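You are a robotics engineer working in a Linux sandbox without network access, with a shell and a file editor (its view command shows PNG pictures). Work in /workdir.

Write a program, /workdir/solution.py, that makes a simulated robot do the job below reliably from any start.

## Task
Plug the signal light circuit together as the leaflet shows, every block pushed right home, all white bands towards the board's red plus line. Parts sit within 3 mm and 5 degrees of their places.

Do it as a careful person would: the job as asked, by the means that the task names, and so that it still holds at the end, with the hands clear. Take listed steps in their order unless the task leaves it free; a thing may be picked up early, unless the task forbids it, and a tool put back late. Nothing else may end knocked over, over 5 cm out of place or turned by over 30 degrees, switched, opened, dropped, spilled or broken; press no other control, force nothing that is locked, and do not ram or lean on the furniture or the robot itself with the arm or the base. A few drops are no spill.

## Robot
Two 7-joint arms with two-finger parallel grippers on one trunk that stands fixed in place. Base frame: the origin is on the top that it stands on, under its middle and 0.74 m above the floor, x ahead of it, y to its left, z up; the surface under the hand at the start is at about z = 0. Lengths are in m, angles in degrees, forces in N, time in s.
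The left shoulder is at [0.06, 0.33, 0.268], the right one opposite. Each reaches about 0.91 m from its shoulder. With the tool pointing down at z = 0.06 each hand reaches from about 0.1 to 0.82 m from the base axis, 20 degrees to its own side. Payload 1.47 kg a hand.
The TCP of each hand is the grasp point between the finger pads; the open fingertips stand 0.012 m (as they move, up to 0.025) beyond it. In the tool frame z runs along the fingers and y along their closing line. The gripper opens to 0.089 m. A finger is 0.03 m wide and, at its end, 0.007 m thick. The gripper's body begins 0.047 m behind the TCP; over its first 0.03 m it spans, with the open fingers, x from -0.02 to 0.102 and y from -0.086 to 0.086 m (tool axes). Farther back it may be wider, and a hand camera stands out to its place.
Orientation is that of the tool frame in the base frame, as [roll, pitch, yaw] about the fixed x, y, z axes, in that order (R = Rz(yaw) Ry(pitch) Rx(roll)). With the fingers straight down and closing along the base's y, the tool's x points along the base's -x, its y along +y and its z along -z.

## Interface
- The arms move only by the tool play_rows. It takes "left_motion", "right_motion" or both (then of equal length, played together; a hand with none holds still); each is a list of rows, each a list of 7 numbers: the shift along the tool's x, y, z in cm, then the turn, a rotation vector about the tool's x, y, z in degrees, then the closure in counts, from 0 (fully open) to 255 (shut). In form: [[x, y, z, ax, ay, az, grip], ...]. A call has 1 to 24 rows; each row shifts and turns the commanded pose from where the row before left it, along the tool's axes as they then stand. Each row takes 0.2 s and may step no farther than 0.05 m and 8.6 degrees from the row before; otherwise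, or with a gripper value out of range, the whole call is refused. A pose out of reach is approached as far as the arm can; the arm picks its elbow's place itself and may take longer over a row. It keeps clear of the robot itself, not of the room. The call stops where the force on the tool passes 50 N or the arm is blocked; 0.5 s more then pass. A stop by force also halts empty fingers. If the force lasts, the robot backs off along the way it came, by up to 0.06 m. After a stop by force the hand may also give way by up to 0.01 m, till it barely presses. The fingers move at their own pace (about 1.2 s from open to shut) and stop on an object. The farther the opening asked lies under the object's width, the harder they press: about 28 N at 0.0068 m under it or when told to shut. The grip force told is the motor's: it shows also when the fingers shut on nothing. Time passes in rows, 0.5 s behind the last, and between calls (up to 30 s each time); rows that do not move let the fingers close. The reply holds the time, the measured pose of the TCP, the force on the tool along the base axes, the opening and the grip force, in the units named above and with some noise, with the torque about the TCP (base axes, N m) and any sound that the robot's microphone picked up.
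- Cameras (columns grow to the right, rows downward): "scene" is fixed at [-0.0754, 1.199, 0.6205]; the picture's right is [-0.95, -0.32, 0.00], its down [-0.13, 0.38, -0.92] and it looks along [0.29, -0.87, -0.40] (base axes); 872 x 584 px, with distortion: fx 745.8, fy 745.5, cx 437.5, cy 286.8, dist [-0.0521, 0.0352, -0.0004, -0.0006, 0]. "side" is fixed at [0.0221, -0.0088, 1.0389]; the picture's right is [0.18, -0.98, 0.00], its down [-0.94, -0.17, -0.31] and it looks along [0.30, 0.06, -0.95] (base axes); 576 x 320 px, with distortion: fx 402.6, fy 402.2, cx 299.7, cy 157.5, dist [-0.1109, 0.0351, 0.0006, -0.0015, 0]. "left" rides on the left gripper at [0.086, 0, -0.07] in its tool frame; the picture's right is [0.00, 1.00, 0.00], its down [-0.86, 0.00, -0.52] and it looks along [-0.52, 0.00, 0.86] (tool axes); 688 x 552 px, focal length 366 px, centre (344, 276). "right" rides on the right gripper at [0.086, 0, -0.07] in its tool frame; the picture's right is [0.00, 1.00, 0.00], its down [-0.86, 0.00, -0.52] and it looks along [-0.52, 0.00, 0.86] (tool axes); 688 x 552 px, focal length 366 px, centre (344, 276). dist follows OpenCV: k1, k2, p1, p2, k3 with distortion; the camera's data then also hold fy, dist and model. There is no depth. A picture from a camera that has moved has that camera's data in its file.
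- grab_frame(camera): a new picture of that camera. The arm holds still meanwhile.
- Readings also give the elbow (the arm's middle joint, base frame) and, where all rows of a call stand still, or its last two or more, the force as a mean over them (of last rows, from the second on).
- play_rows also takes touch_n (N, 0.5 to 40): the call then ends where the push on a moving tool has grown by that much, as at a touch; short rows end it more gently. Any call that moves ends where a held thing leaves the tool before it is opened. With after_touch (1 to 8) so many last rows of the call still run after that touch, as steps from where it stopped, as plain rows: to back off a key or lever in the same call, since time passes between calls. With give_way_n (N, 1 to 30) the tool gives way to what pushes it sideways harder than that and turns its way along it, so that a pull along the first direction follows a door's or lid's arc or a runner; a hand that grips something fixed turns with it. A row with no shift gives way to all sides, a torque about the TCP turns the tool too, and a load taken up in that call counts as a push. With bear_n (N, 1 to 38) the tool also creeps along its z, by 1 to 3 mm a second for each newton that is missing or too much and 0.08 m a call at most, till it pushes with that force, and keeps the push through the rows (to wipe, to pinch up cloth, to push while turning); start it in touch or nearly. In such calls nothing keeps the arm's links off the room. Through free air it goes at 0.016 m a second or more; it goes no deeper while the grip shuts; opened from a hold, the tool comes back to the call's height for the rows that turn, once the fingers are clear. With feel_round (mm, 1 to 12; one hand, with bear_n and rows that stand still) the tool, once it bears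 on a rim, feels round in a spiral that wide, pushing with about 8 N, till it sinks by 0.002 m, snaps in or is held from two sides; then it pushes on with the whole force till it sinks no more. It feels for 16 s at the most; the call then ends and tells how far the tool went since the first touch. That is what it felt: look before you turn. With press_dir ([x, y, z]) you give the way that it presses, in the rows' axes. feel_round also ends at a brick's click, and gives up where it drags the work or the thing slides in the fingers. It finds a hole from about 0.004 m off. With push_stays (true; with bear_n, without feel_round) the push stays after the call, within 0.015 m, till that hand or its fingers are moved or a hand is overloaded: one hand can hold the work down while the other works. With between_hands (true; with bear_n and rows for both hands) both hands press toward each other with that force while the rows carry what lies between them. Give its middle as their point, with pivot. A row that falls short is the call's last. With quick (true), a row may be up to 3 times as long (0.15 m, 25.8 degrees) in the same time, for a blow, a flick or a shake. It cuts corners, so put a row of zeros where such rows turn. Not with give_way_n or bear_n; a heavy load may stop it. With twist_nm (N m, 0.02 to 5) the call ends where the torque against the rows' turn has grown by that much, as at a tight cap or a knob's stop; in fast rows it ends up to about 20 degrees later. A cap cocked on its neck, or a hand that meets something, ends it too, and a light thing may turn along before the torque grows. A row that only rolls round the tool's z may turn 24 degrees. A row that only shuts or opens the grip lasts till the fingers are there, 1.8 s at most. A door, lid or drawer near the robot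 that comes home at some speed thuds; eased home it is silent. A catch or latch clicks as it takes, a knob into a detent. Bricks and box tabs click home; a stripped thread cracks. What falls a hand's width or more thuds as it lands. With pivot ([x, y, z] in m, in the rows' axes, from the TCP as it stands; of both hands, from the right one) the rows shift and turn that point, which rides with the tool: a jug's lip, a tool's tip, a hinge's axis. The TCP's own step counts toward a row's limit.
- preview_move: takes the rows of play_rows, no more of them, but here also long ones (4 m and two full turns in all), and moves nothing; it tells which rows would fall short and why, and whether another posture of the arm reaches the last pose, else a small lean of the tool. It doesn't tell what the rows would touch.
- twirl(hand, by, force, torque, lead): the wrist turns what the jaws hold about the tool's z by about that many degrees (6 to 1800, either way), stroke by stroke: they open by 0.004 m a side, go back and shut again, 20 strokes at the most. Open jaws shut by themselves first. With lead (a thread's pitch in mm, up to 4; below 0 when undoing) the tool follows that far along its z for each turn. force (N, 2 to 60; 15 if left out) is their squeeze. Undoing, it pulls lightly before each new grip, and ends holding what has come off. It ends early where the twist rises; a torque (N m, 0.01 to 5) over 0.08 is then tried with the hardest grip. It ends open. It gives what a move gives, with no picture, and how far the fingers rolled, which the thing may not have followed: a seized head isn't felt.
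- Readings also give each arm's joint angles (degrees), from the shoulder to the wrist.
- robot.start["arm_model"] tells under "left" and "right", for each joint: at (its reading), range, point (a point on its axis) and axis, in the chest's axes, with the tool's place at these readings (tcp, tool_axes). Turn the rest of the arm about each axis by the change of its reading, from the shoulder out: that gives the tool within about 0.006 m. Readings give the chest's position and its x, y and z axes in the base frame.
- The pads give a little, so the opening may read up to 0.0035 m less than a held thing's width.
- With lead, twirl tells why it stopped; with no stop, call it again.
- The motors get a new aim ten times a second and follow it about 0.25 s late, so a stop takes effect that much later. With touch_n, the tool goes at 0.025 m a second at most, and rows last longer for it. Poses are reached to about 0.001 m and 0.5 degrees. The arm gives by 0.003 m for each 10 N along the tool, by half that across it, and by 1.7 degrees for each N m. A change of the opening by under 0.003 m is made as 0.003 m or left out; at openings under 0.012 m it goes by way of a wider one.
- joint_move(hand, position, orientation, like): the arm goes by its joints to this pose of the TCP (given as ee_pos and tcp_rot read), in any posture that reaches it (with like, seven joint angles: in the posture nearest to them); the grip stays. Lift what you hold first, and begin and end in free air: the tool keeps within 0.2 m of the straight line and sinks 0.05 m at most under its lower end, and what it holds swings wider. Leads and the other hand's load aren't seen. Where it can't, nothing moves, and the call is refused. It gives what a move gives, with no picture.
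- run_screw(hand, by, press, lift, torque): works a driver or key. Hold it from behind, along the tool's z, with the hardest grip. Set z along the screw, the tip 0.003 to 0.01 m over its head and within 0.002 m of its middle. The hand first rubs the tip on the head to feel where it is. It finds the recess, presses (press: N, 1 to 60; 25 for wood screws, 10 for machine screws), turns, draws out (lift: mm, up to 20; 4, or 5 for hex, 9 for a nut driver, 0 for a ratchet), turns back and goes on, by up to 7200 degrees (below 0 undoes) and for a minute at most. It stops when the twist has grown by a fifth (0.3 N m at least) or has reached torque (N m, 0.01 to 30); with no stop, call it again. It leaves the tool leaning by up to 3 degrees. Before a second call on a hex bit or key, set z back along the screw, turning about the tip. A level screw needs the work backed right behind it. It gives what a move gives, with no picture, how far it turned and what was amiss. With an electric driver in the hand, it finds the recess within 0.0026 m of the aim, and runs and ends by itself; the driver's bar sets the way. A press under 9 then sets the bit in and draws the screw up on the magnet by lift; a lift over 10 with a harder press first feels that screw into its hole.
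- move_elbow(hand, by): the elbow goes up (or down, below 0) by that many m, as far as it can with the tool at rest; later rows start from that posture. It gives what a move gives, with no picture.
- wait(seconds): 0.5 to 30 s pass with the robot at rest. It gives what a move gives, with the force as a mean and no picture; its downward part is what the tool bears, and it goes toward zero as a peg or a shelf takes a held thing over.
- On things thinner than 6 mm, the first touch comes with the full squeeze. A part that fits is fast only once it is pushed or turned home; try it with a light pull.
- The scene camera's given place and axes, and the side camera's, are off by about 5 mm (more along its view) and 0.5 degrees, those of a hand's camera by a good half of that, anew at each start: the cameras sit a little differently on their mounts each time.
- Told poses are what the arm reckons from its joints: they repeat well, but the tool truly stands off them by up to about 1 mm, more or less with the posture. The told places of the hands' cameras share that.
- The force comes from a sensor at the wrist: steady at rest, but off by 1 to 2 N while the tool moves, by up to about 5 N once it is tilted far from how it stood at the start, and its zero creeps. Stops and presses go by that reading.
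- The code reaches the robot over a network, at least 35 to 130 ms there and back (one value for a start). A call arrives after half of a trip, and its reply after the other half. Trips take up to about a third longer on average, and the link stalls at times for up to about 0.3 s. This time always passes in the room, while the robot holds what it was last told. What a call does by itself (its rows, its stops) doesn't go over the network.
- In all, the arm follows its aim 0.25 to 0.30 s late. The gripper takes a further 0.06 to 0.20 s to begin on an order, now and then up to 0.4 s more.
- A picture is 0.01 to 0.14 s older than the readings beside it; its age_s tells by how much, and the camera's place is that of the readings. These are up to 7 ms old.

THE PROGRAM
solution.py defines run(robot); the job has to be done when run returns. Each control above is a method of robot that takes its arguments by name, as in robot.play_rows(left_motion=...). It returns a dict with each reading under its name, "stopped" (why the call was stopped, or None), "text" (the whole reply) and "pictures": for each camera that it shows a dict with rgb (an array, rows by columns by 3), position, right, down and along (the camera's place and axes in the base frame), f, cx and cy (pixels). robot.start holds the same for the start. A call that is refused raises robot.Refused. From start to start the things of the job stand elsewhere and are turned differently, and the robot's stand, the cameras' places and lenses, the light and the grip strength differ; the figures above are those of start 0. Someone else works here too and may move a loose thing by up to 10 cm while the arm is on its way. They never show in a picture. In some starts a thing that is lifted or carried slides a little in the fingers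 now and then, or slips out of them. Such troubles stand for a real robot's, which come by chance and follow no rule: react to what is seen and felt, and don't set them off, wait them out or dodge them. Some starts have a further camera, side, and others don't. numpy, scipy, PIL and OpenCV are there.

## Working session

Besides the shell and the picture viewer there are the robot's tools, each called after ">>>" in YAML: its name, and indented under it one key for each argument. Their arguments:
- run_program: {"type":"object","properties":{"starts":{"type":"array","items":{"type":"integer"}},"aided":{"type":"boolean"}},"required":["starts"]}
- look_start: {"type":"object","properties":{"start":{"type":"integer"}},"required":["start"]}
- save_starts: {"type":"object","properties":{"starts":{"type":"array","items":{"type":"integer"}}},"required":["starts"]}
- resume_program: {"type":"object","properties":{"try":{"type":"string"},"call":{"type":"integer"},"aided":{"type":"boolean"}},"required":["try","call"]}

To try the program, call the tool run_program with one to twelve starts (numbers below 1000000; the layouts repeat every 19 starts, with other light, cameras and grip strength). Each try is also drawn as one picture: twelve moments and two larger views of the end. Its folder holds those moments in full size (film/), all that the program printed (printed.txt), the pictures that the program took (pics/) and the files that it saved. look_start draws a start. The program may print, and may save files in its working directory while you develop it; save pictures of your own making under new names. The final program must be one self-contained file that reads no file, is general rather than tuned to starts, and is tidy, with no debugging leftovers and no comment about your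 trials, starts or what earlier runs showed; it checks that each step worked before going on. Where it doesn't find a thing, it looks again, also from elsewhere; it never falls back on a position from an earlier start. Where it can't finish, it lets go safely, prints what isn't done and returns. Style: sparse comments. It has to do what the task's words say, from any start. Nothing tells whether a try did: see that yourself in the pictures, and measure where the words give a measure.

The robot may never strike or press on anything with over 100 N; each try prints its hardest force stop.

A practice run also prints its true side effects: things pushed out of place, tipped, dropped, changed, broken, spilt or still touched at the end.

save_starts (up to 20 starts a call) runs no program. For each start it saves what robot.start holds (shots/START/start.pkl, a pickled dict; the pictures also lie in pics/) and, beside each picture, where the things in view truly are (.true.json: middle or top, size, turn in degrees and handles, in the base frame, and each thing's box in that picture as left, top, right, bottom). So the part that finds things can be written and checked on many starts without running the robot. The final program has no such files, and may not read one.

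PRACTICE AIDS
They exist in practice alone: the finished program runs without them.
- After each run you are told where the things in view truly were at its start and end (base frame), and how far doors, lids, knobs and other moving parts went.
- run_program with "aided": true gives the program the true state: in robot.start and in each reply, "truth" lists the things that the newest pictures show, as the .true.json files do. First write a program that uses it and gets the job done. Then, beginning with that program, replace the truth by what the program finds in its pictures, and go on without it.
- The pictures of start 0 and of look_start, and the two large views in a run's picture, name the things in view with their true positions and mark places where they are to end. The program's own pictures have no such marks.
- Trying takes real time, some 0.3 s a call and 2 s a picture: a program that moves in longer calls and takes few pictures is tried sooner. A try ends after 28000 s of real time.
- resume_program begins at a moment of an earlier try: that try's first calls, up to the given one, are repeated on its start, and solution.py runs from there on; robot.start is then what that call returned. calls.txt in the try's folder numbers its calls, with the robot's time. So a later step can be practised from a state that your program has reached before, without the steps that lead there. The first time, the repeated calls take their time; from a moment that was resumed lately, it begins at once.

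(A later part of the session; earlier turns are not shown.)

>>> run_program:
  starts: [12,17,0,9,3,6,14,8]
  aided: true

```text
start 12: the program ran to its end; ended at 1454 s after 944 calls; force stops 0; side effects: none; picture: runs/041_start12/film.png
truly, at the start (base frame, m): plug-in board middle [0.335, 0.07, 0.014], turned -90.0 degrees; battery block middle [0.217, -0.24, 0.01], turned 84.0 degrees; fuse block middle [0.335, 0.347, 0.029], turned -90.0 degrees; link block middle [0.346, -0.217, 0.029], turned -87.0 degrees; green button block middle [0.277, 0.347, 0.029], turned -90.0 degrees; resistor block middle [0.393, 0.283, 0.029], turned -90.0 degrees; green light block middle [0.395, -0.093, 0.011], turned 107.0 degrees; red button block middle [0.404, -0.214, 0.029], turned -87.0 degrees; resistor block middle [0.228, -0.143, 0.011], turned 113.0 degrees; red light block middle [0.235, 0.237, 0.011], turned 93.0 degrees; yellow button block middle [0.343, -0.153, 0.029], turned -87.0 degrees; resistor block middle [0.335, 0.283, 0.029], turned -90.0 degrees; yellow light block middle [0.393, 0.347, 0.033], turned 90.0 degrees; signal circuit leaflet middle [0.592, 0.002, 0.133], turned -89.0 degrees; black block rack middle [0.335, 0.315, 0.011], turned -90.0 degrees; blue block rack middle [0.344, -0.185, 0.011], turned -87.0 degrees
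truly, at the end (base frame, m): plug-in board middle [0.333, 0.069, 0.014], turned -90.0 degrees; battery block middle [0.281, 0.164, 0.053], turned -90.0 degrees; fuse block middle [0.333, 0.165, 0.035], turned -90.0 degrees; link block middle [0.385, 0.165, 0.035], turned -90.0 degrees; green button block middle [0.281, 0.094, 0.035], turned -90.0 degrees; resistor block middle [0.334, -0.027, 0.035], turned 90.0 degrees; green light block middle [0.385, 0.095, 0.039], turned -90.0 degrees; red button block middle [0.282, 0.033, 0.035], turned -90.0 degrees; resistor block middle [0.334, 0.034, 0.035], turned 90.0 degrees; red light block middle [0.386, 0.034, 0.039], turned -90.0 degrees; yellow button block middle [0.282, -0.028, 0.035], turned -90.0 degrees; resistor block middle [0.333, 0.095, 0.035], turned 90.0 degrees; yellow light block middle [0.386, -0.027, 0.039], turned -90.0 degrees; blue block rack middle [0.344, -0.185, 0.011], turned -87.0 degrees; signal circuit leaflet middle [0.592, 0.002, 0.133], turned -89.0 degrees; black block rack middle [0.335, 0.315, 0.011], turned -90.0 degrees
Starting afresh: the green light is not in the left hand.
Starting afresh: the resistor is not in the left hand.
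Starting afresh: the green button is not in the right hand.
Starting afresh: the red light is not in the left hand.
Starting afresh: the resistor is not in the right hand.
Starting afresh: the right hand met something.
Starting afresh: the red button is not in the right hand.
Starting afresh: the red button is not in the right hand.
Starting afresh: the resistor is not in the right hand.
Starting afresh: the battery is not in the left hand.
The circuit is complete.

start 17: the program ran to its end; ended at 993 s after 663 calls; force stops 0; side effects: none; picture: runs/041_start17/film.png
truly, at the start (base frame, m): plug-in board middle [0.335, 0.07, 0.014], turned -90.0 degrees; battery block middle [0.157, -0.181, 0.01], turned 61.0 degrees; fuse block middle [0.31, 0.417, 0.011], turned -151.0 degrees; link block middle [0.295, -0.275, 0.011], turned -34.0 degrees; green button block middle [0.277, 0.347, 0.029], turned -90.0 degrees; resistor block middle [0.393, 0.283, 0.029], turned -90.0 degrees; green light block middle [0.406, -0.129, 0.033], turned -87.0 degrees; red button block middle [0.409, -0.193, 0.029], turned -87.0 degrees; resistor block middle [0.216, -0.105, 0.011], turned -53.0 degrees; red light block middle [0.2, 0.294, 0.011], turned 4.0 degrees; yellow button block middle [0.348, -0.132, 0.029], turned -87.0 degrees; resistor block middle [0.335, 0.283, 0.029], turned -90.0 degrees; yellow light block middle [0.46, 0.338, 0.011], turned -114.0 degrees; blue block rack middle [0.349, -0.164, 0.011], turned -87.0 degrees; black block rack middle [0.335, 0.315, 0.011], turned -90.0 degrees; signal circuit leaflet middle [0.582, 0.026, 0.133], turned -94.0 degrees
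truly, at the end (base frame, m): plug-in board middle [0.335, 0.07, 0.014], turned -90.0 degrees; battery block middle [0.157, -0.181, 0.01], turned 61.0 degrees; fuse block middle [0.31, 0.417, 0.011], turned -151.0 degrees; link block middle [0.295, -0.275, 0.011], turned -34.0 degrees; green button block middle [0.283, 0.096, 0.035], turned -90.0 degrees; resistor block middle [0.335, 0.096, 0.035], turned -90.0 degrees; green light block middle [0.387, 0.096, 0.039], turned -90.0 degrees; red button block middle [0.409, -0.193, 0.029], turned -87.0 degrees; resistor block middle [0.173, -0.069, 0.011], turned -52.0 degrees; red light block middle [0.458, -0.152, 0.024], turned 40.0 degrees; yellow button block middle [0.348, -0.132, 0.029], turned -87.0 degrees; resistor block middle [0.335, 0.283, 0.029], turned -90.0 degrees; yellow light block middle [0.46, 0.338, 0.011], turned -114.0 degrees; blue block rack middle [0.349, -0.164, 0.011], turned -87.0 degrees; signal circuit leaflet middle [0.582, 0.026, 0.133], turned -94.0 degrees; black block rack middle [0.335, 0.315, 0.011], turned -90.0 degrees
Starting afresh: the green light is not in the right hand.
Starting afresh: the left hand met something.
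Starting afresh: the left hand did not get hold of the green light.
Starting afresh: the red light is not in the left hand.
Starting afresh: there is no way to take the red light.
Starting afresh: there is no way to take the red light.
Starting afresh: there is no way to take the red light.
Starting afresh: there is no way to take the red light.
Starting afresh: there is no way to take the red light.
Starting afresh: there is no way to take the red light.
Starting afresh: there is no way to take the red light.
Starting afresh: there is no way to take the red light.
Starting afresh: there is no way to take the red light.
Starting afresh: there is no way to take the red light.
Starting afresh: there is no way to take the red light.
Starting afresh: there is no way to take the red light.
Starting afresh: there is no way to take the red light.
Starting afresh: there is no way to take the red light.
Not done: red light, resistor, red button, yellow light, resistor, yellow button, link, fuse, battery.

start 0: the program ran to its end; ended at 2541 s after 1637 calls; force stops 0; side effects: signal fuse is still touched; picture: runs/041_start0/film.png
truly, at the start (base frame, m): plug-in board middle [0.365, 0.12, 0.014], turned -94.0 degrees; battery block middle [0.261, -0.17, 0.047], turned -89.0 degrees; fuse block middle [0.335, 0.397, 0.029], turned -90.0 degrees; link block middle [0.358, -0.22, 0.011], turned 110.0 degrees; green button block middle [0.277, 0.397, 0.029], turned -90.0 degrees; resistor block middle [0.393, 0.333, 0.029], turned -90.0 degrees; green light block middle [0.376, -0.104, 0.033], turned -89.0 degrees; red button block middle [0.45, -0.186, 0.011], turned -55.0 degrees; resistor block middle [0.23, -0.041, 0.011], turned -129.0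 degrees; red light block middle [0.212, 0.338, 0.011], turned -117.0 degrees; yellow button block middle [0.318, -0.105, 0.029], turned -89.0 degrees; resistor block middle [0.335, 0.333, 0.029], turned -90.0 degrees; yellow light block middle [0.483, 0.402, 0.011], turned -27.0 degrees; black block rack middle [0.335, 0.365, 0.011], turned -90.0 degrees; signal circuit leaflet middle [0.598, 0.066, 0.133], turned -92.0 degrees; blue block rack middle [0.318, -0.137, 0.011], turned -89.0 degrees
truly, at the end (base frame, m): plug-in board middle [0.365, 0.12, 0.014], turned -94.0 degrees; battery block middle [0.261, -0.17, 0.047], turned -89.0 degrees; fuse block middle [0.416, -0.101, 0.206], turned 0.0 degrees; link block middle [0.424, 0.213, 0.036], turned 86.0 degrees; green button block middle [0.315, 0.149, 0.035], turned -94.0 degrees; resistor block middle [0.363, 0.085, 0.035], turned 86.0 degrees; green light block middle [0.419, 0.143, 0.039], turned -94.0 degrees; red button block middle [0.311, 0.089, 0.035], turned -94.0 degrees; resistor block middle [0.359, 0.024, 0.035], turned 86.0 degrees; red light block middle [0.415, 0.082, 0.039], turned -94.0 degrees; yellow button block middle [0.307, 0.028, 0.035], turned 86.0 degrees; resistor block middle [0.367, 0.146, 0.035], turned 86.0 degrees; yellow light block middle [0.411, 0.021, 0.039], turned -94.0 degrees; blue block rack middle [0.318, -0.137, 0.011], turned -89.0 degrees; signal circuit leaflet middle [0.598, 0.066, 0.133], turned -92.0 degrees; black block rack middle [0.335, 0.365, 0.011], turned -90.0 degrees
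Starting afresh: the green light is not in the left hand.
Starting afresh: the resistor is not in the left hand.
Starting afresh: the right hand's goal is out of reach.
Starting afresh: the red light is not in the left hand.
Starting afresh: the resistor is not in the right hand.
Starting afresh: the red button is not in the left hand.
Starting afresh: the yellow light is not in the right hand.
Starting afresh: the resistor is not in the right hand.
Starting afresh: the resistor was not found.
Starting afresh: the yellow button is not in the left hand.
Starting afresh: the link is not in the right hand.
Starting afresh: the fuse is not in the left hand.
Starting afresh: the left hand met something.
Starting afresh: the left hand met something.
Starting afresh: the left hand met something.
Starting afresh: the left hand met something.
Starting afresh: the left hand met something.
Starting afresh: the left hand met something.
Starting afresh: the left hand met something.
Starting afresh: the left hand met something.
Starting afresh: the left hand met something.
Starting afresh: the left hand met something.
Starting afresh: the left hand met something.
Starting afresh: the left hand met something.
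Starting afresh: the left hand met something.
Starting afresh: the left hand met something.
Starting afresh: there is no place to put the fuse down.
Starting afresh: there is no place to put the fuse down.
Not done: fuse, battery.

start 9: the program ran to its end; ended at 923 s after 593 calls; force stops 0; side effects: none; picture: runs/041_start9/film.png
truly, at the start (base frame, m): plug-in board middle [0.335, 0.07, 0.014], turned -90.0 degrees; battery block middle [0.257, -0.207, 0.047], turned -90.0 degrees; fuse block middle [0.335, 0.347, 0.029], turned -90.0 degrees; link block middle [0.386, -0.276, 0.011], turned 122.0 degrees; green button block middle [0.277, 0.347, 0.029], turned -90.0 degrees; resistor block middle [0.393, 0.283, 0.029], turned -90.0 degrees; green light block middle [0.425, -0.103, 0.011], turned 177.0 degrees; red button block middle [0.442, -0.209, 0.011], turned -173.0 degrees; resistor block middle [0.257, -0.143, 0.029], turned -90.0 degrees; red light block middle [0.221, 0.299, 0.011], turned 94.0 degrees; yellow button block middle [0.358, -0.089, 0.011], turned -11.0 degrees; resistor block middle [0.335, 0.283, 0.029], turned -90.0 degrees; yellow light block middle [0.343, 0.42, 0.011], turned -28.0 degrees; black block rack middle [0.335, 0.315, 0.011], turned -90.0 degrees; signal circuit leaflet middle [0.588, 0.175, 0.133], turned -85.0 degrees; blue block rack middle [0.315, -0.175, 0.011], turned -90.0 degrees
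truly, at the end (base frame, m): plug-in board middle [0.335, 0.07, 0.014], turned -90.0 degrees; battery block middle [0.257, -0.207, 0.047], turned -90.0 degrees; fuse block middle [0.335, 0.347, 0.029], turned -90.0 degrees; link block middle [0.386, -0.276, 0.011], turned 122.0 degrees; green button block middle [0.283, 0.096, 0.035], turned -90.0 degrees; resistor block middle [0.335, 0.096, 0.035], turned -90.0 degrees; green light block middle [0.387, 0.096, 0.039], turned -90.0 degrees; red button block middle [0.442, -0.209, 0.011], turned -173.0 degrees; resistor block middle [0.257, -0.143, 0.029], turned -90.0 degrees; red light block middle [0.318, -0.089, 0.015], turned -62.0 degrees; yellow button block middle [0.358, -0.09, 0.01], turned 4.0 degrees; resistor block middle [0.335, 0.283, 0.029], turned -90.0 degrees; yellow light block middle [0.343, 0.42, 0.011], turned -28.0 degrees; blue block rack middle [0.315, -0.175, 0.011], turned -90.0 degrees; black block rack middle [0.335, 0.315, 0.011], turned -90.0 degrees; signal circuit leaflet middle [0.588, 0.175, 0.133], turned -85.0 degrees
Starting afresh: the green light is not in the right hand.
Starting afresh: the red light is not in the left hand.
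Starting afresh: there is no way to take the red light.
Starting afresh: there is no way to take the red light.
Starting afresh: there is no way to take the red light.
Starting afresh: there is no way to take the red light.
Starting afresh: there is no way to take the red light.
Starting afresh: there is no way to take the red light.
Starting afresh: there is no way to take the red light.
Starting afresh: there is no way to take the red light.
Starting afresh: there is no way to take the red light.
Starting afresh: there is no way to take the red light.
Starting afresh: there is no way to take the red light.
Starting afresh: there is no way to take the red light.
Starting afresh: there is no way to take the red light.
Starting afresh: there is no way to take the red light.
Not done: red light, resistor, red button, yellow light, resistor, yellow button, link, fuse, battery.

start 3: the program ran to its end; ended at 2584 s after 1601 calls; force stops 0; side effects: none; picture: runs/041_start3/film.png
truly, at the start (base frame, m): plug-in board middle [0.335, -0.03, 0.014], turned -90.0 degrees; battery block middle [0.228, -0.282, 0.01], turned 94.0 degrees; fuse block middle [0.351, 0.248, 0.029], turned -95.0 degrees; link block middle [0.34, -0.293, 0.029], turned -89.0 degrees; green button block middle [0.165, 0.267, 0.011], turned 39.0 degrees; resistor block middle [0.404, 0.179, 0.029], turned -95.0 degrees; green light block middle [0.396, -0.228, 0.033], turned -89.0 degrees; red button block middle [0.398, -0.292, 0.029], turned -89.0 degrees; resistor block middle [0.147, -0.221, 0.011], turned 94.0 degrees; red light block middle [0.22, 0.171, 0.011], turned 105.0 degrees; yellow button block middle [0.338, -0.229, 0.029], turned -89.0 degrees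; resistor block middle [0.346, 0.184, 0.029], turned -95.0 degrees; yellow light block middle [0.409, 0.243, 0.033], turned 85.0 degrees; blue block rack middle [0.339, -0.261, 0.011], turned -89.0 degrees; signal circuit leaflet middle [0.598, -0.046, 0.133], turned -90.0 degrees; black block rack middle [0.349, 0.216, 0.011], turned -95.0 degrees
truly, at the end (base frame, m): plug-in board middle [0.335, -0.03, 0.014], turned -90.0 degrees; battery block middle [0.228, -0.282, 0.01], turned 94.0 degrees; fuse block middle [0.351, 0.248, 0.029], turned -95.0 degrees; link block middle [0.34, -0.293, 0.029], turned -89.0 degrees; green button block middle [0.283, -0.004, 0.035], turned 90.0 degrees; resistor block middle [0.335, -0.065, 0.035], turned -90.0 degrees; green light block middle [0.387, -0.004, 0.039], turned -90.0 degrees; red button block middle [0.283, -0.065, 0.035], turned -90.0 degrees; resistor block middle [0.335, -0.126, 0.035], turned 90.0 degrees; red light block middle [0.387, -0.065, 0.039], turned -90.0 degrees; yellow button block middle [0.126, -0.119, 0.022], turned -21.0 degrees; resistor block middle [0.335, -0.004, 0.035], turned -90.0 degrees; yellow light block middle [0.387, -0.126, 0.039], turned -90.0 degrees; black block rack middle [0.349, 0.216, 0.011], turned -95.0 degrees; signal circuit leaflet middle [0.598, -0.046, 0.133], turned -90.0 degrees; blue block rack middle [0.339, -0.261, 0.011], turned -89.0 degrees
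Starting afresh: the green button is not in the left hand.
Starting afresh: the red light is not in the left hand.
Starting afresh: the red button is not in the right hand.
Starting afresh: the yellow light is not in the left hand.
Starting afresh: the resistor is not in the right hand.
Starting afresh: the yellow button is not in the left hand.
Starting afresh: the yellow button was not found.
Starting afresh: the yellow button was not found.
Starting afresh: the yellow button was not found.
Starting afresh: the yellow button was not found.
Starting afresh: the yellow button was not found.
Starting afresh: the yellow button was not found.
Starting afresh: the yellow button was not found.
Starting afresh: the yellow button was not found.
Starting afresh: the yellow button was not found.
Starting afresh: the yellow button was not found.
Starting afresh: the yellow button was not found.
Starting afresh: the yellow button was not found.
Starting afresh: the yellow button was not found.
Starting afresh: the yellow button was not found.
Starting afresh: the yellow button was not found.
Not done: yellow button, link, fuse, battery.

start 6: the program ran to its end; ended at 2886 s after 1704 calls; force stops 0; side effects: none; picture: runs/041_start6/film.png
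truly, at the start (base frame, m): plug-in board middle [0.335, -0.08, 0.014], turned -90.0 degrees; battery block middle [0.19, -0.323, 0.01], turned -112.0 degrees; fuse block middle [0.335, 0.197, 0.029], turned -90.0 degrees; link block middle [0.316, -0.395, 0.029], turned -86.0 degrees; green button block middle [0.277, 0.197, 0.029], turned -90.0 degrees; resistor block middle [0.393, 0.133, 0.029], turned -90.0 degrees; green light block middle [0.393, -0.293, 0.033], turned -90.0 degrees; red button block middle [0.451, -0.352, 0.011], turned 73.0 degrees; resistor block middle [0.277, -0.293, 0.029], turned -90.0 degrees; red light block middle [0.216, 0.166, 0.011], turned 31.0 degrees; yellow button block middle [0.335, -0.293, 0.029], turned -90.0 degrees; resistor block middle [0.335, 0.133, 0.029], turned -90.0 degrees; yellow light block middle [0.393, 0.197, 0.033], turned 90.0 degrees; signal circuit leaflet middle [0.599, -0.048, 0.133], turned -87.0 degrees; blue block rack middle [0.335, -0.325, 0.011], turned -90.0 degrees; black block rack middle [0.335, 0.165, 0.011], turned -90.0 degrees
truly, at the end (base frame, m): plug-in board middle [0.335, -0.08, 0.014], turned -90.0 degrees; battery block middle [0.19, -0.323, 0.01], turned -112.0 degrees; fuse block middle [0.335, 0.197, 0.029], turned -90.0 degrees; link block middle [0.316, -0.395, 0.028], turned -87.0 degrees; green button block middle [0.283, -0.054, 0.035], turned -90.0 degrees; resistor block middle [0.686, 0.284, 0.011], turned 110.0 degrees; green light block middle [0.387, -0.054, 0.039], turned -90.0 degrees; red button block middle [0.283, -0.115, 0.035], turned 90.0 degrees; resistor block middle [0.335, -0.115, 0.035], turned -90.0 degrees; red light block middle [0.387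, -0.115, 0.039], turned -90.0 degrees; yellow button block middle [0.335, -0.293, 0.029], turned -90.0 degrees; resistor block middle [0.335, -0.054, 0.036], turned 90.0 degrees; yellow light block middle [0.387, -0.176, 0.039], turned -90.0 degrees; black block rack middle [0.335, 0.165, 0.011], turned -90.0 degrees; signal circuit leaflet middle [0.599, -0.048, 0.133], turned -87.0 degrees; orange t-shirt middle [0.289, 0.497, 0.031], its own corners (two of the hem, then the upper outer ends) [[0.321, 0.508, 0.009], [0.295, 0.515, 0.001], [0.231, 0.583, 0.001], [0.316, 0.397, 0.002]], the middle of its top edge [0.245, 0.48, 0.002], 21% lying open
Starting afresh: the resistor is not in the right hand.
Starting afresh: the resistor is not where it was.
Starting afresh: the resistor is not where it was.
Starting afresh: the resistor met something above the board.
Starting afresh: the resistor is not in the left hand.
Starting afresh: the green button is not in the right hand.
Starting afresh: the red button is not in the left hand.
Starting afresh: the yellow light is not in the left hand.
Starting afresh: the resistor was not found.
Starting afresh: the resistor was not found.
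Starting afresh: the resistor was not found.
Starting afresh: the resistor was not found.
Starting afresh: the resistor was not found.
Starting afresh: the resistor was not found.
Starting afresh: the resistor was not found.
Starting afresh: the resistor was not found.
Starting afresh: the resistor was not found.
Starting afresh: the resistor was not found.
Starting afresh: the resistor was not found.
Starting afresh: the resistor was not found.
Starting afresh: the resistor was not found.
Starting afresh: the resistor was not found.
Starting afresh: the resistor was not found.
Starting afresh: the resistor was not found.
Not done: resistor, yellow button, link, fuse, battery.

start 14: the program ran to its end; ended at 1117 s after 709 calls; force stops 0; side effects: none; picture: runs/041_start14/film.png
truly, at the start (base frame, m): plug-in board middle [0.299, 0.067, 0.014], turned -42.0 degrees; battery block middle [0.215, -0.237, 0.01], turned -94.0 degrees; fuse block middle [0.335, 0.347, 0.029], turned -90.0 degrees; link block middle [0.335, -0.207, 0.029], turned -90.0 degrees; green button block middle [0.277, 0.347, 0.029], turned -90.0 degrees; resistor block middle [0.393, 0.283, 0.029], turned -90.0 degrees; green light block middle [0.393, -0.143, 0.033], turned -90.0 degrees; red button block middle [0.401, -0.295, 0.011], turned -78.0 degrees; resistor block middle [0.277, -0.143, 0.029], turned -90.0 degrees; red light block middle [0.184, 0.277, 0.011], turned 140.0 degrees; yellow button block middle [0.335, -0.143, 0.029], turned -90.0 degrees; resistor block middle [0.335, 0.283, 0.029], turned -90.0 degrees; yellow light block middle [0.386, 0.444, 0.011], turned -28.0 degrees; black block rack middle [0.335, 0.315, 0.011], turned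 -90.0 degrees; signal circuit leaflet middle [0.608, -0.004, 0.133], turned -89.0 degrees; blue block rack middle [0.335, -0.175, 0.011], turned -90.0 degrees
truly, at the end (base frame, m): plug-in board middle [0.299, 0.066, 0.014], turned -42.0 degrees; battery block middle [0.193, 0.092, 0.053], turned -42.0 degrees; fuse block middle [0.227, 0.13, 0.035], turned 138.0 degrees; link block middle [0.262, 0.169, 0.035], turned 138.0 degrees; green button block middle [0.245, 0.045, 0.035], turned 138.0 degrees; resistor block middle [0.325, 0.043, 0.035], turned -42.0 degrees; green light block middle [0.314, 0.123, 0.039], turned -42.0 degrees; red button block middle [0.29, 0.005, 0.035], turned -42.0 degrees; resistor block middle [0.28, 0.084, 0.035], turned -42.0 degrees; red light block middle [0.359, 0.082, 0.039], turned -42.0 degrees; yellow button block middle [0.336, -0.036, 0.035], turned 138.0 degrees; resistor block middle [0.37, 0.002, 0.035], turned -42.0 degrees; yellow light block middle [0.405, 0.041, 0.039], turned -42.0 degrees; blue block rack middle [0.335, -0.175, 0.011], turned -90.0 degrees; signal circuit leaflet middle [0.608, -0.004, 0.133], turned -89.0 degrees; black block rack middle [0.335, 0.315, 0.011], turned -90.0 degrees
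Starting afresh: the green button is not in the right hand.
Starting afresh: the red button is not in the right hand.
Starting afresh: the yellow light is not in the left hand.
Starting afresh: the yellow button is not in the left hand.
Starting afresh: the left hand did not get up.
Starting afresh: the link is not in the right hand.
The circuit is complete.

start 8: the program ran to its end; ended at 2495 s after 1724 calls; force stops 0; side effects: none; picture: runs/041_start8/film.png
truly, at the start (base frame, m): plug-in board middle [0.247, 0.001, 0.014], turned 15.0 degrees; battery block middle [0.185, -0.348, 0.01], turned 133.0 degrees; fuse block middle [0.285, 0.252, 0.029], turned -92.0 degrees; link block middle [0.285, -0.307, 0.029], turned -90.0 degrees; green button block middle [0.227, 0.254, 0.029], turned -92.0 degrees; resistor block middle [0.341, 0.186, 0.029], turned -92.0 degrees; green light block middle [0.395, -0.242, 0.011], turned 86.0 degrees; red button block middle [0.343, -0.307, 0.029], turned -90.0 degrees; resistor block middle [0.163, -0.237, 0.011], turned 88.0 degrees; red light block middle [0.142, 0.192, 0.011], turned -159.0 degrees; yellow button block middle [0.315, -0.187, 0.011], turned 99.0 degrees; resistor block middle [0.283, 0.188, 0.029], turned -92.0 degrees; yellow light block middle [0.343, 0.25, 0.033], turned 88.0 degrees; signal circuit leaflet middle [0.547, -0.029, 0.133], turned -85.0 degrees; black block rack middle [0.284, 0.22, 0.011], turned -92.0 degrees; blue block rack middle [0.285, -0.275, 0.011], turned -90.0 degrees
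truly, at the end (base frame, m): plug-in board middle [0.247, 0.001, 0.014], turned 15.0 degrees; battery block middle [0.185, -0.348, 0.01], turned 133.0 degrees; fuse block middle [0.285, 0.252, 0.029], turned -92.0 degrees; link block middle [-0.08, -0.158, 0.011], turned 117.0 degrees; green button block middle [0.235, -0.056, 0.035], turned -165.0 degrees; resistor block middle [0.281, 0.01, 0.035], turned -165.0 degrees; green light block middle [0.209, 0.045, 0.039], turned 15.0 degrees; red button block middle [0.294, -0.04, 0.035], turned 15.0 degrees; resistor block middle [0.34, 0.026, 0.035], turned -165.0 degrees; red light block middle [0.268, 0.06, 0.039], turned 15.0 degrees; yellow button block middle [0.353, -0.025, 0.035], turned 15.0 degrees; resistor block middle [0.222, -0.005, 0.035], turned -165.0 degrees; yellow light block middle [0.327, 0.075, 0.039], turned 15.0 degrees; signal circuit leaflet middle [0.547, -0.029, 0.133], turned -85.0 degrees; black block rack middle [0.284, 0.22, 0.011], turned -92.0 degrees; orange t-shirt middle [0.239, 0.547, 0.031], its own corners (two of the hem, then the upper outer ends) [[0.271, 0.558, 0.009], [0.245, 0.565, 0.001], [0.181, 0.633, 0.001], [0.266, 0.447, 0.002]], the middle of its top edge [0.195, 0.53, 0.002], 21% lying open
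Starting afresh: the green light is not in the right hand.
Starting afresh: the resistor is not in the right hand.
Starting afresh: the red button is not in the right hand.
Starting afresh: the yellow light is not in the left hand.
Starting afresh: the resistor is not in the left hand.
Starting afresh: the yellow button is not in the right hand.
Starting afresh: the link is not in the right hand.
Starting afresh: the link was not found.
Starting afresh: the link was not found.
Starting afresh: the link was not found.
Starting afresh: the link was not found.
Starting afresh: the link was not found.
Starting afresh: the link was not found.
Starting afresh: the link was not found.
Starting afresh: the link was not found.
Starting afresh: the link was not found.
Starting afresh: the link was not found.
Starting afresh: the link was not found.
Starting afresh: the link was not found.
Starting afresh: the link was not found.
Starting afresh: the link was not found.
Starting afresh: the link was not found.
Not done: link, fuse, battery.
```

```bash
cd /workdir; ls; ls runs | tail -30; wc -l src/*.py; cat dev/build.sh
```

```text
dev
pics
runs
shots
solution.py
src
start0
036_start157
036_start158
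036_start159
038_start151
038_start1938
038_start2071
038_start2166
038_start2185
038_start2223
039_start160
039_start161
039_start162
039_start163
039_start164
039_start165
039_start166
039_start167
039_start168
039_start169
040_start163
040_start164
040_start169
041_start0
041_start12
041_start14
041_start17
041_start3
041_start6
041_start8
041_start9
  102 src/00_base.py
  229 src/10_arm.py
  207 src/20_motion.py
  158 src/30_shapes.py
  225 src/35_view.py
  403 src/40_world.py
  238 src/50_grips.py
  376 src/60_job.py
 1938 total
#!/bin/bash
# build.sh [dev|drop]
cd /workdir; cat src/*.py > solution.py
if [ -n "$1" ]; then cat dev/hook.py >> solution.py; fi
if [ "$1" = drop ]; then cat dev/hook_drop.py >> solution.py; fi
python3 -c "import ast;ast.parse(open('/workdir/solution.py').read())"
```

```bash
cd /workdir; cat src/60_job.py
```

```text
# ---------------------------------------------------------------- the job

# Where a hand's camera looks from: x, y towards its own side, z, and the turn of the tool about the vertical.
SURVEY = ((0.19, 0.10, 0.31, 0), (0.19, 0.32, 0.31, 0), (0.35, 0.32, 0.31, 0), (0.35, 0.10, 0.31, 0))
FURTHER = ((0.33, 0.04, 0.27, 150), (0.33, 0.22, 0.27, 180), (0.33, 0.42, 0.27, -150), (0.26, 0.36, 0.27, 60),
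           (0.27, 0.20, 0.25, 0), (0.30, 0.0, 0.25, -30))
PIN = 0.015
CLEAR_HEIGHT = 0.22
ATTEMPTS = 32


def squared(tool, grip, T):
    """The pose in the tool's frame of a block at T, once the pads have squared it."""
    error = inverse(tool) @ T @ grip.tool
    return twist([error[0, 3], 0, error[2, 3], 0, rotvec(error[:3, :3])[1], 0]) @ inverse(grip.tool)


def height_of(arm):
    """How far above the board the block in this hand is."""
    return (arm.pose @ arm.hold)[2, 3] - BOARD_TOP


class Job:
    def __init__(self, robot):
        self.robot, self.world = robot, World()
        self.mover = Mover(robot, self.world.obstacles)
        self.planner = Planner(self.mover, self.world)
        self.arms = list(self.mover.arms.values())
        self.calibrated = self.surveyed = False
        self.close_ups = []

    # Looking

    def look(self, arm):
        self.mover.rest()
        other = self.mover.other(arm)
        screens = [box.moved(other.pose) for box in gripper_boxes(other.width)]
        return View(self.robot.grab_frame(camera=arm.name)["pictures"][arm.name], arm, screens)

    def look_from(self, arm, tools):
        views = []
        for tool in tools:
            try:
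                self.mover.visit(arm, tool)
            except NoWay:
                continue
            views.append(self.look(arm))
            views[-1].screens += [box for holder in self.arms for box in holder.held_boxes()]
        return views

    def look_round(self, places):
        views = []
        for arm in self.arms:
            if arm.block is None and arm.closure:
                self.mover.set_width(arm, FULL_WIDTH + 0.002)
            side, eye = SIDE[arm.name], turn("y", 15) @ TOOL_DOWN @ pose(-arm.mount[:3, 3])
            views += self.look_from(arm, [flat_pose(x, side * y, z, side * yaw) @ eye for x, y, z, yaw in places])
        return views

    def over_board(self, yaws):
        return [flat_pose(*self.world.board[:2, 3], 0.145, yaw) @ TOOL_DOWN @ shift(-0.02) for yaw in yaws]

    def survey(self, kind, slot):
        """Find the board, the racks, the leaflet and the loose blocks afresh."""
        world = self.world
        views = self.look_round(SURVEY)
        if not world.find_board(views):
            views = self.look_round(FURTHER)
            if not world.find_board(views):
                raise Trouble("the board was not found")
        world.blocks = [block for block in world.blocks if block.slot]
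        if not self.calibrated:
            world.balance(views)
            world.find_leaflet(views)
            near = [view for arm in self.arms for view in self.look_from(arm, self.over_board((60, 180, -60)))]
            self.calibrated = world.calibrate(views + near)
        if not self.calibrated or not world.track_board(views):
            raise Trouble("the pictures of the board do not agree")
        world.find_racks(views)
        world.find_leaflet(views)
        views, self.close_ups = views + self.close_ups, []
        world.find_blocks(views)
        if not (world.spare(kind) or world.held or world.at(slot)):
            world.find_blocks(views + self.look_round(FURTHER))
        self.surveyed = True

    def check_grip(self, arm):
        if arm.block and abs(arm.width - arm.grip.width) > 0.004:
            kind = arm.block.kind
            self.world.held.remove(arm.block)
            arm.block = None
            raise Trouble(f"the {kind} is not in the {arm.name} hand")

    def check_hold(self, arm, views):
        """See how the block sits between the pads. One picture tells only how far it has sunk."""
        self.check_grip(arm)
        shape, T = arm.block.shape, arm.pose @ arm.hold
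        for scale, count in ((1, 240), (0.25, 120)):
            spread, axes = ((0, 0, 4, 0, 0, 0), None) if len(views) == 1 else ((4, 0, 4, 0, 10, 0), arm.pose[:3, :3])
            T = refine(shape, views, T, scale * np.array(spread), axes, (), 6, count, faces=0.3)
        arm.hold = inverse(arm.pose) @ T

    def inspect(self, arm):
        """Show the block's pins to the other hand's camera."""
        viewer, plan = self.mover.other(arm), self.planner.showing(arm)
        if plan:
            _, watch, show, _ = plan
            self.mover.visit(arm, show.poses[-1], show.postures[-1])
            if self.mover.travel(viewer, watch.poses[-1], watch.postures[-1]):
                self.check_hold(arm, [self.look(viewer), self.look(arm)])

    # Handling

    def hover(self, pick):
        """Go above the block and see that it is still there."""
        arm, block, way = pick.arm, pick.block, pick.way
        self.planner.tried.append(way.poses[-1 if pick.grip else 1])
        self.mover.set_width(arm, pick.grip.opening if pick.grip else 0)
        self.mover.visit(arm, way.poses[0], way.postures[0], way.postures[1:])
        before, view = block.pose, self.look(arm)
        if not self.world.find_again(view, block) or gap(before, block.pose)[0] > 0.004:
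            self.close_ups = [view]
            raise Trouble(f"the {block.kind} is not where it was")
        if gap(before, block.pose)[1] > 12:
            raise NoWay(f"the {block.kind} is turned another way")

    def close_on(self, arm, block, grip):
        tool = block.pose @ grip.tool
        self.mover.must_slide(arm, tool @ shift(z=-0.03), touch_n=6)
        self.mover.must_slide(arm, tool, 0.01, touch_n=6)
        hold = squared(arm.pose, grip, block.pose)
        self.mover.set_width(arm, 0)
        if abs(arm.width - grip.width) > 0.003:
            self.mover.set_width(arm, grip.opening)
            raise Trouble(f"the {arm.name} hand did not get hold of the {block.kind}")
        arm.block, arm.grip, arm.hold = block, grip, hold

    def take(self, pick):
        self.hover(pick)
        self.close_on(pick.arm, pick.block, pick.grip)
        self.world.blocks.remove(pick.block)
        self.world.held.append(pick.block)

    def lift(self, arm):
        if not self.mover.rise(arm, raised(arm.aim, arm.load)):
            raise Trouble(f"the {arm.name} hand did not get up")
        self.check_grip(arm)

    def let_go(self, arm, T, slot=None):
        block, arm.block = arm.block, None
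        self.mover.set_width(arm, arm.grip.width + 0.008)
        self.world.held.remove(block)
        self.world.blocks.append(block)
        block.pose, block.slot = T, slot
        if slot is None:
            self.mover.slide(arm, arm.aim @ shift(z=-0.035), 0.01, touch_n=10)
        self.lift(arm)

    def carry(self, arm, way):
        self.mover.visit(arm, way.poses[0], way.postures[0], way.postures[1:])
        self.check_grip(arm)

    def drag(self, pick):
        arm, block, before = pick.arm, pick.block, pick.block.pose
        self.hover(pick)
        begin, end = (block.pose @ inverse(before) @ T for T in (pick.way.poses[1], pick.way.poses[-1]))
        self.mover.must_slide(arm, shift(z=0.005) @ begin, touch_n=6)
        if self.mover.slide(arm, shift(z=-0.009) @ arm.aim, 0.003, touch_n=3):
            raise Trouble(f"the fingertips did not meet the {block.kind}")
        self.mover.slide(arm, end @ inverse(begin) @ arm.aim, 0.003, bear_n=8, press_dir=(-begin[2, :3]).tolist())
        arm.aim, block.pose = arm.pose, end @ inverse(begin) @ block.pose
        self.lift(arm)
        if not self.world.find_again(self.look(arm), block):
            raise Trouble(f"the {block.kind} did not follow the fingertips")

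    def fetch(self, kind, slot):
        blocks = self.world.in_the_way(slot) or self.world.spare(kind)
        pick = self.planner.pick(blocks, slot)
        drag = (pick is None or pick.cost > AWKWARD) and cheapest(self.planner.drag(block) for block in blocks)
        if drag:
            self.drag(drag)
        elif pick:
            self.take(pick)
            self.lift(pick.arm)
        else:
            raise Trouble(f"there is no way to take the {kind}" if blocks else f"the {kind} was not found")

    def put_down(self, arm):
        block = arm.block
        down = self.planner.free_spot(arm, block, inverse(arm.hold), arm.grip.width, arm.pose @ arm.hold)
        if down is None:
            raise Trouble(f"there is no place to put the {block.kind} down")
        _, way, place = down
        self.carry(arm, way)
        self.mover.slide(arm, shift(z=-0.001) @ way.poses[-1], 0.01, touch_n=4)
        self.let_go(arm, shift(z=-apply(place, block.shape.points)[:, 2].min()) @ place)
        self.surveyed = on_its_side(place) and self.world.find_again(self.look(arm), block)

    def hand_over(self, giver, slot):
        taker, block = self.mover.other(giver), giver.block
        plan = self.planner.passing(giver, slot)
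        if plan is None:
            return self.put_down(giver)
        _, give, take, grip = plan
        self.planner.tried.append(give.poses[0])
        self.mover.set_width(taker, grip.opening)
        self.carry(giver, give)
        if not self.mover.travel(taker, take.poses[0], take.postures[0]):
            raise NoWay(f"the {taker.name} arm found no way to the other hand")
        self.check_hold(giver, [self.look(giver), self.look(taker)])
        if not leaves_room(inverse(giver.hold)[None], -0.003)[0]:
            return self.put_down(giver)
        block.pose = giver.pose @ giver.hold
        try:
            self.close_on(taker, block, grip)
        except Trouble:
            self.mover.slide(taker, take.poses[0], 0.01, touch_n=10)
            raise
        giver.block = None
        self.mover.set_width(giver, 0.046)
        self.mover.must_slide(giver, giver.aim @ shift(z=-0.07), 0.01, touch_n=10)
        self.check_hold(taker, [self.look(giver), self.look(taker)])

    def plug(self, arm, slot):
        block, world = arm.block, self.world
        down = self.planner.way_down(arm, block, inverse(arm.hold), arm.grip.width, self.planner.seats(block, slot))
        if down is None or world.in_the_way(slot):
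            return self.put_down(arm)
        _, way, seat = down
        seat = inverse(world.board) @ seat
        self.planner.tried.append(way.poses[-1])
        self.carry(arm, way)
        view = self.look(arm)
        self.check_hold(arm, [view])
        if not world.track_board([view], arm.held_boxes()):
            raise Trouble("the board is not where it was")
        seat = world.board @ seat
        arrived = self.mover.slide(arm, shift(z=PIN + 0.006) @ seat @ inverse(arm.hold), touch_n=6)
        self.check_grip(arm)
        if not arrived and height_of(arm) > PIN + 0.012:
            raise Trouble(f"the {block.kind} met something above the board")
        if not self.push_home(arm, seat, slot):
            self.lift(arm)
            self.inspect(arm)

    def press(self, arm, force, **options):
        """Bear straight down on the block with this force. Returns whether it snapped in."""
        self.mover.play(arm, np.zeros((4, 6)), bear_n=force, press_dir=(-arm.aim[2, :3]).tolist(), **options)
        arm.aim = arm.pose
        self.check_grip(arm)
        return "snap" in self.mover.text

    def ease_off(self, arm, unloaded):
        """Take the push off in steps that stop short of a pull, which would draw the block up again."""
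        for _ in range(6):
            push = arm.force[2] - unloaded
            if push > 4:
                self.mover.slide(arm, shift(z=0.2 * MM * push) @ arm.aim)
        arm.aim = arm.pose

    def push_home(self, arm, seat, slot):
        """Push the block right home and let go. Returns False, still holding it, if the pins find no holes."""
        block, unloaded = arm.block, arm.force[2]
        self.mover.slide(arm, shift(z=-max(height_of(arm), 0) - 0.016) @ arm.aim, 0.003, touch_n=22)
        self.check_grip(arm)
        snapped = "snap" in self.mover.text
        if not snapped and height_of(arm) > 0.009:
            snapped = self.press(arm, 20, feel_round=5)
            if not snapped and height_of(arm) > 0.009:
                return False
        snapped |= self.press(arm, 20 if snapped and height_of(arm) < 0.003 else 32)
        self.ease_off(arm, unloaded)
        self.let_go(arm, seat, slot)
        height = self.world.seat_height([self.look(arm)], block)
        if height is None and not snapped:
            self.world.blocks.remove(block)
            raise Trouble(f"the {block.kind} is not in its place")
        block.home = height is None or height < (0.0045 if snapped else 0.0015)
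        return True

    def press_again(self, block):
        slot, seat = block.slot, block.pose
        pick = self.planner.pick([block], slot, ("plug",))
        if pick is None:
            raise Trouble(f"there is no way to press on the {block.kind}")
        block.slot = None
        self.take(pick)
        if not self.push_home(pick.arm, seat, slot):
            self.lift(pick.arm)

    # The steps

    def advance(self, kind, slot):
        """Do the next thing that this step needs."""
        arm, placed = next((arm for arm in self.arms if arm.block), None), self.world.at(slot)
        if not self.surveyed:
            self.survey(kind, slot)
        elif arm is None:
            self.press_again(placed) if placed else self.fetch(kind, slot)
        elif arm.block.kind != kind or arm.grip.use == "shift":
            self.put_down(arm)
        elif arm.grip.use == "pass":
            self.hand_over(arm, slot)
        else:
            self.plug(arm, slot)

    def recover(self):
        """Get the hands up and find out what they hold."""
        self.mover.rest()
        for arm in self.arms:
            if arm.block and abs(arm.width - arm.grip.width) > 0.004:
                self.world.held.remove(arm.block)
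                arm.block, self.surveyed = None, False
            goal = raised(arm.aim, arm.load)
            if goal[2, 3] - arm.aim[2, 3] > 0.021:
                self.mover.rise(arm, goal, touch_n=25)

    def attempt(self, action, *arguments):
        try:
            action(*arguments)
        except Trouble as trouble:
            print(f"Starting afresh: {trouble}.")
            self.surveyed &= isinstance(trouble, NoWay)
            self.recover()
            return False
        return True

    def do_step(self, kind, slot):
        self.planner.tried.clear()
        for _ in range(ATTEMPTS):
            if not self.world.done(slot):
                self.attempt(self.advance, kind, slot)
        return self.world.done(slot)

    def check_board(self, limit):
        """See that every block stands in its place, and no higher than the limit."""
        world = self.world
        if not self.surveyed:
            self.survey(*CIRCUIT[-1])
        arm = self.mover.arms["left" if world.board[1, 3] > 0 else "right"]
        views = self.look_from(arm, self.over_board((180, 60, -60)))
        if not views or not world.track_board(views):
            raise Trouble("the board is not where it was")
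        for block in world.blocks:
            height = world.seat_height(views, block)
            block.home = height is not None and height < limit

    def stand_clear(self):
        for arm in self.arms * 2:
            if arm.block:
                self.attempt(self.put_down, arm)
        for arm in self.arms:
            if arm.aim[2, 3] < CLEAR_HEIGHT - 0.03:
                self.mover.rise(arm, shift(z=CLEAR_HEIGHT - arm.aim[2, 3]) @ arm.aim, touch_n=10)

    def left_to_do(self):
        return [kind for kind, slot in CIRCUIT if not self.world.done(slot)]

    def run(self):
        for arm in self.arms:
            x, _, z = arm.aim[:3, 3]
            self.mover.slide(arm, shift(min(-0.03, 0.33 - x), 0, min(-0.01, 0.25 - z)) @ arm.aim, 0.04)
        # The first check is stricter than pictures can tell: a block in doubt gets another push.
        for limit in (1.2 * MM, 2.2 * MM, 2.2 * MM):
            if not all(self.do_step(kind, slot) for kind, slot in CIRCUIT):
                break
            if self.attempt(self.check_board, limit) and not self.left_to_do():
                break
        self.stand_clear()
        print(f"Not done: {', '.join(self.left_to_do())}." if self.left_to_do() else "The circuit is complete.")


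def run(robot):
    Job(robot).run()
```

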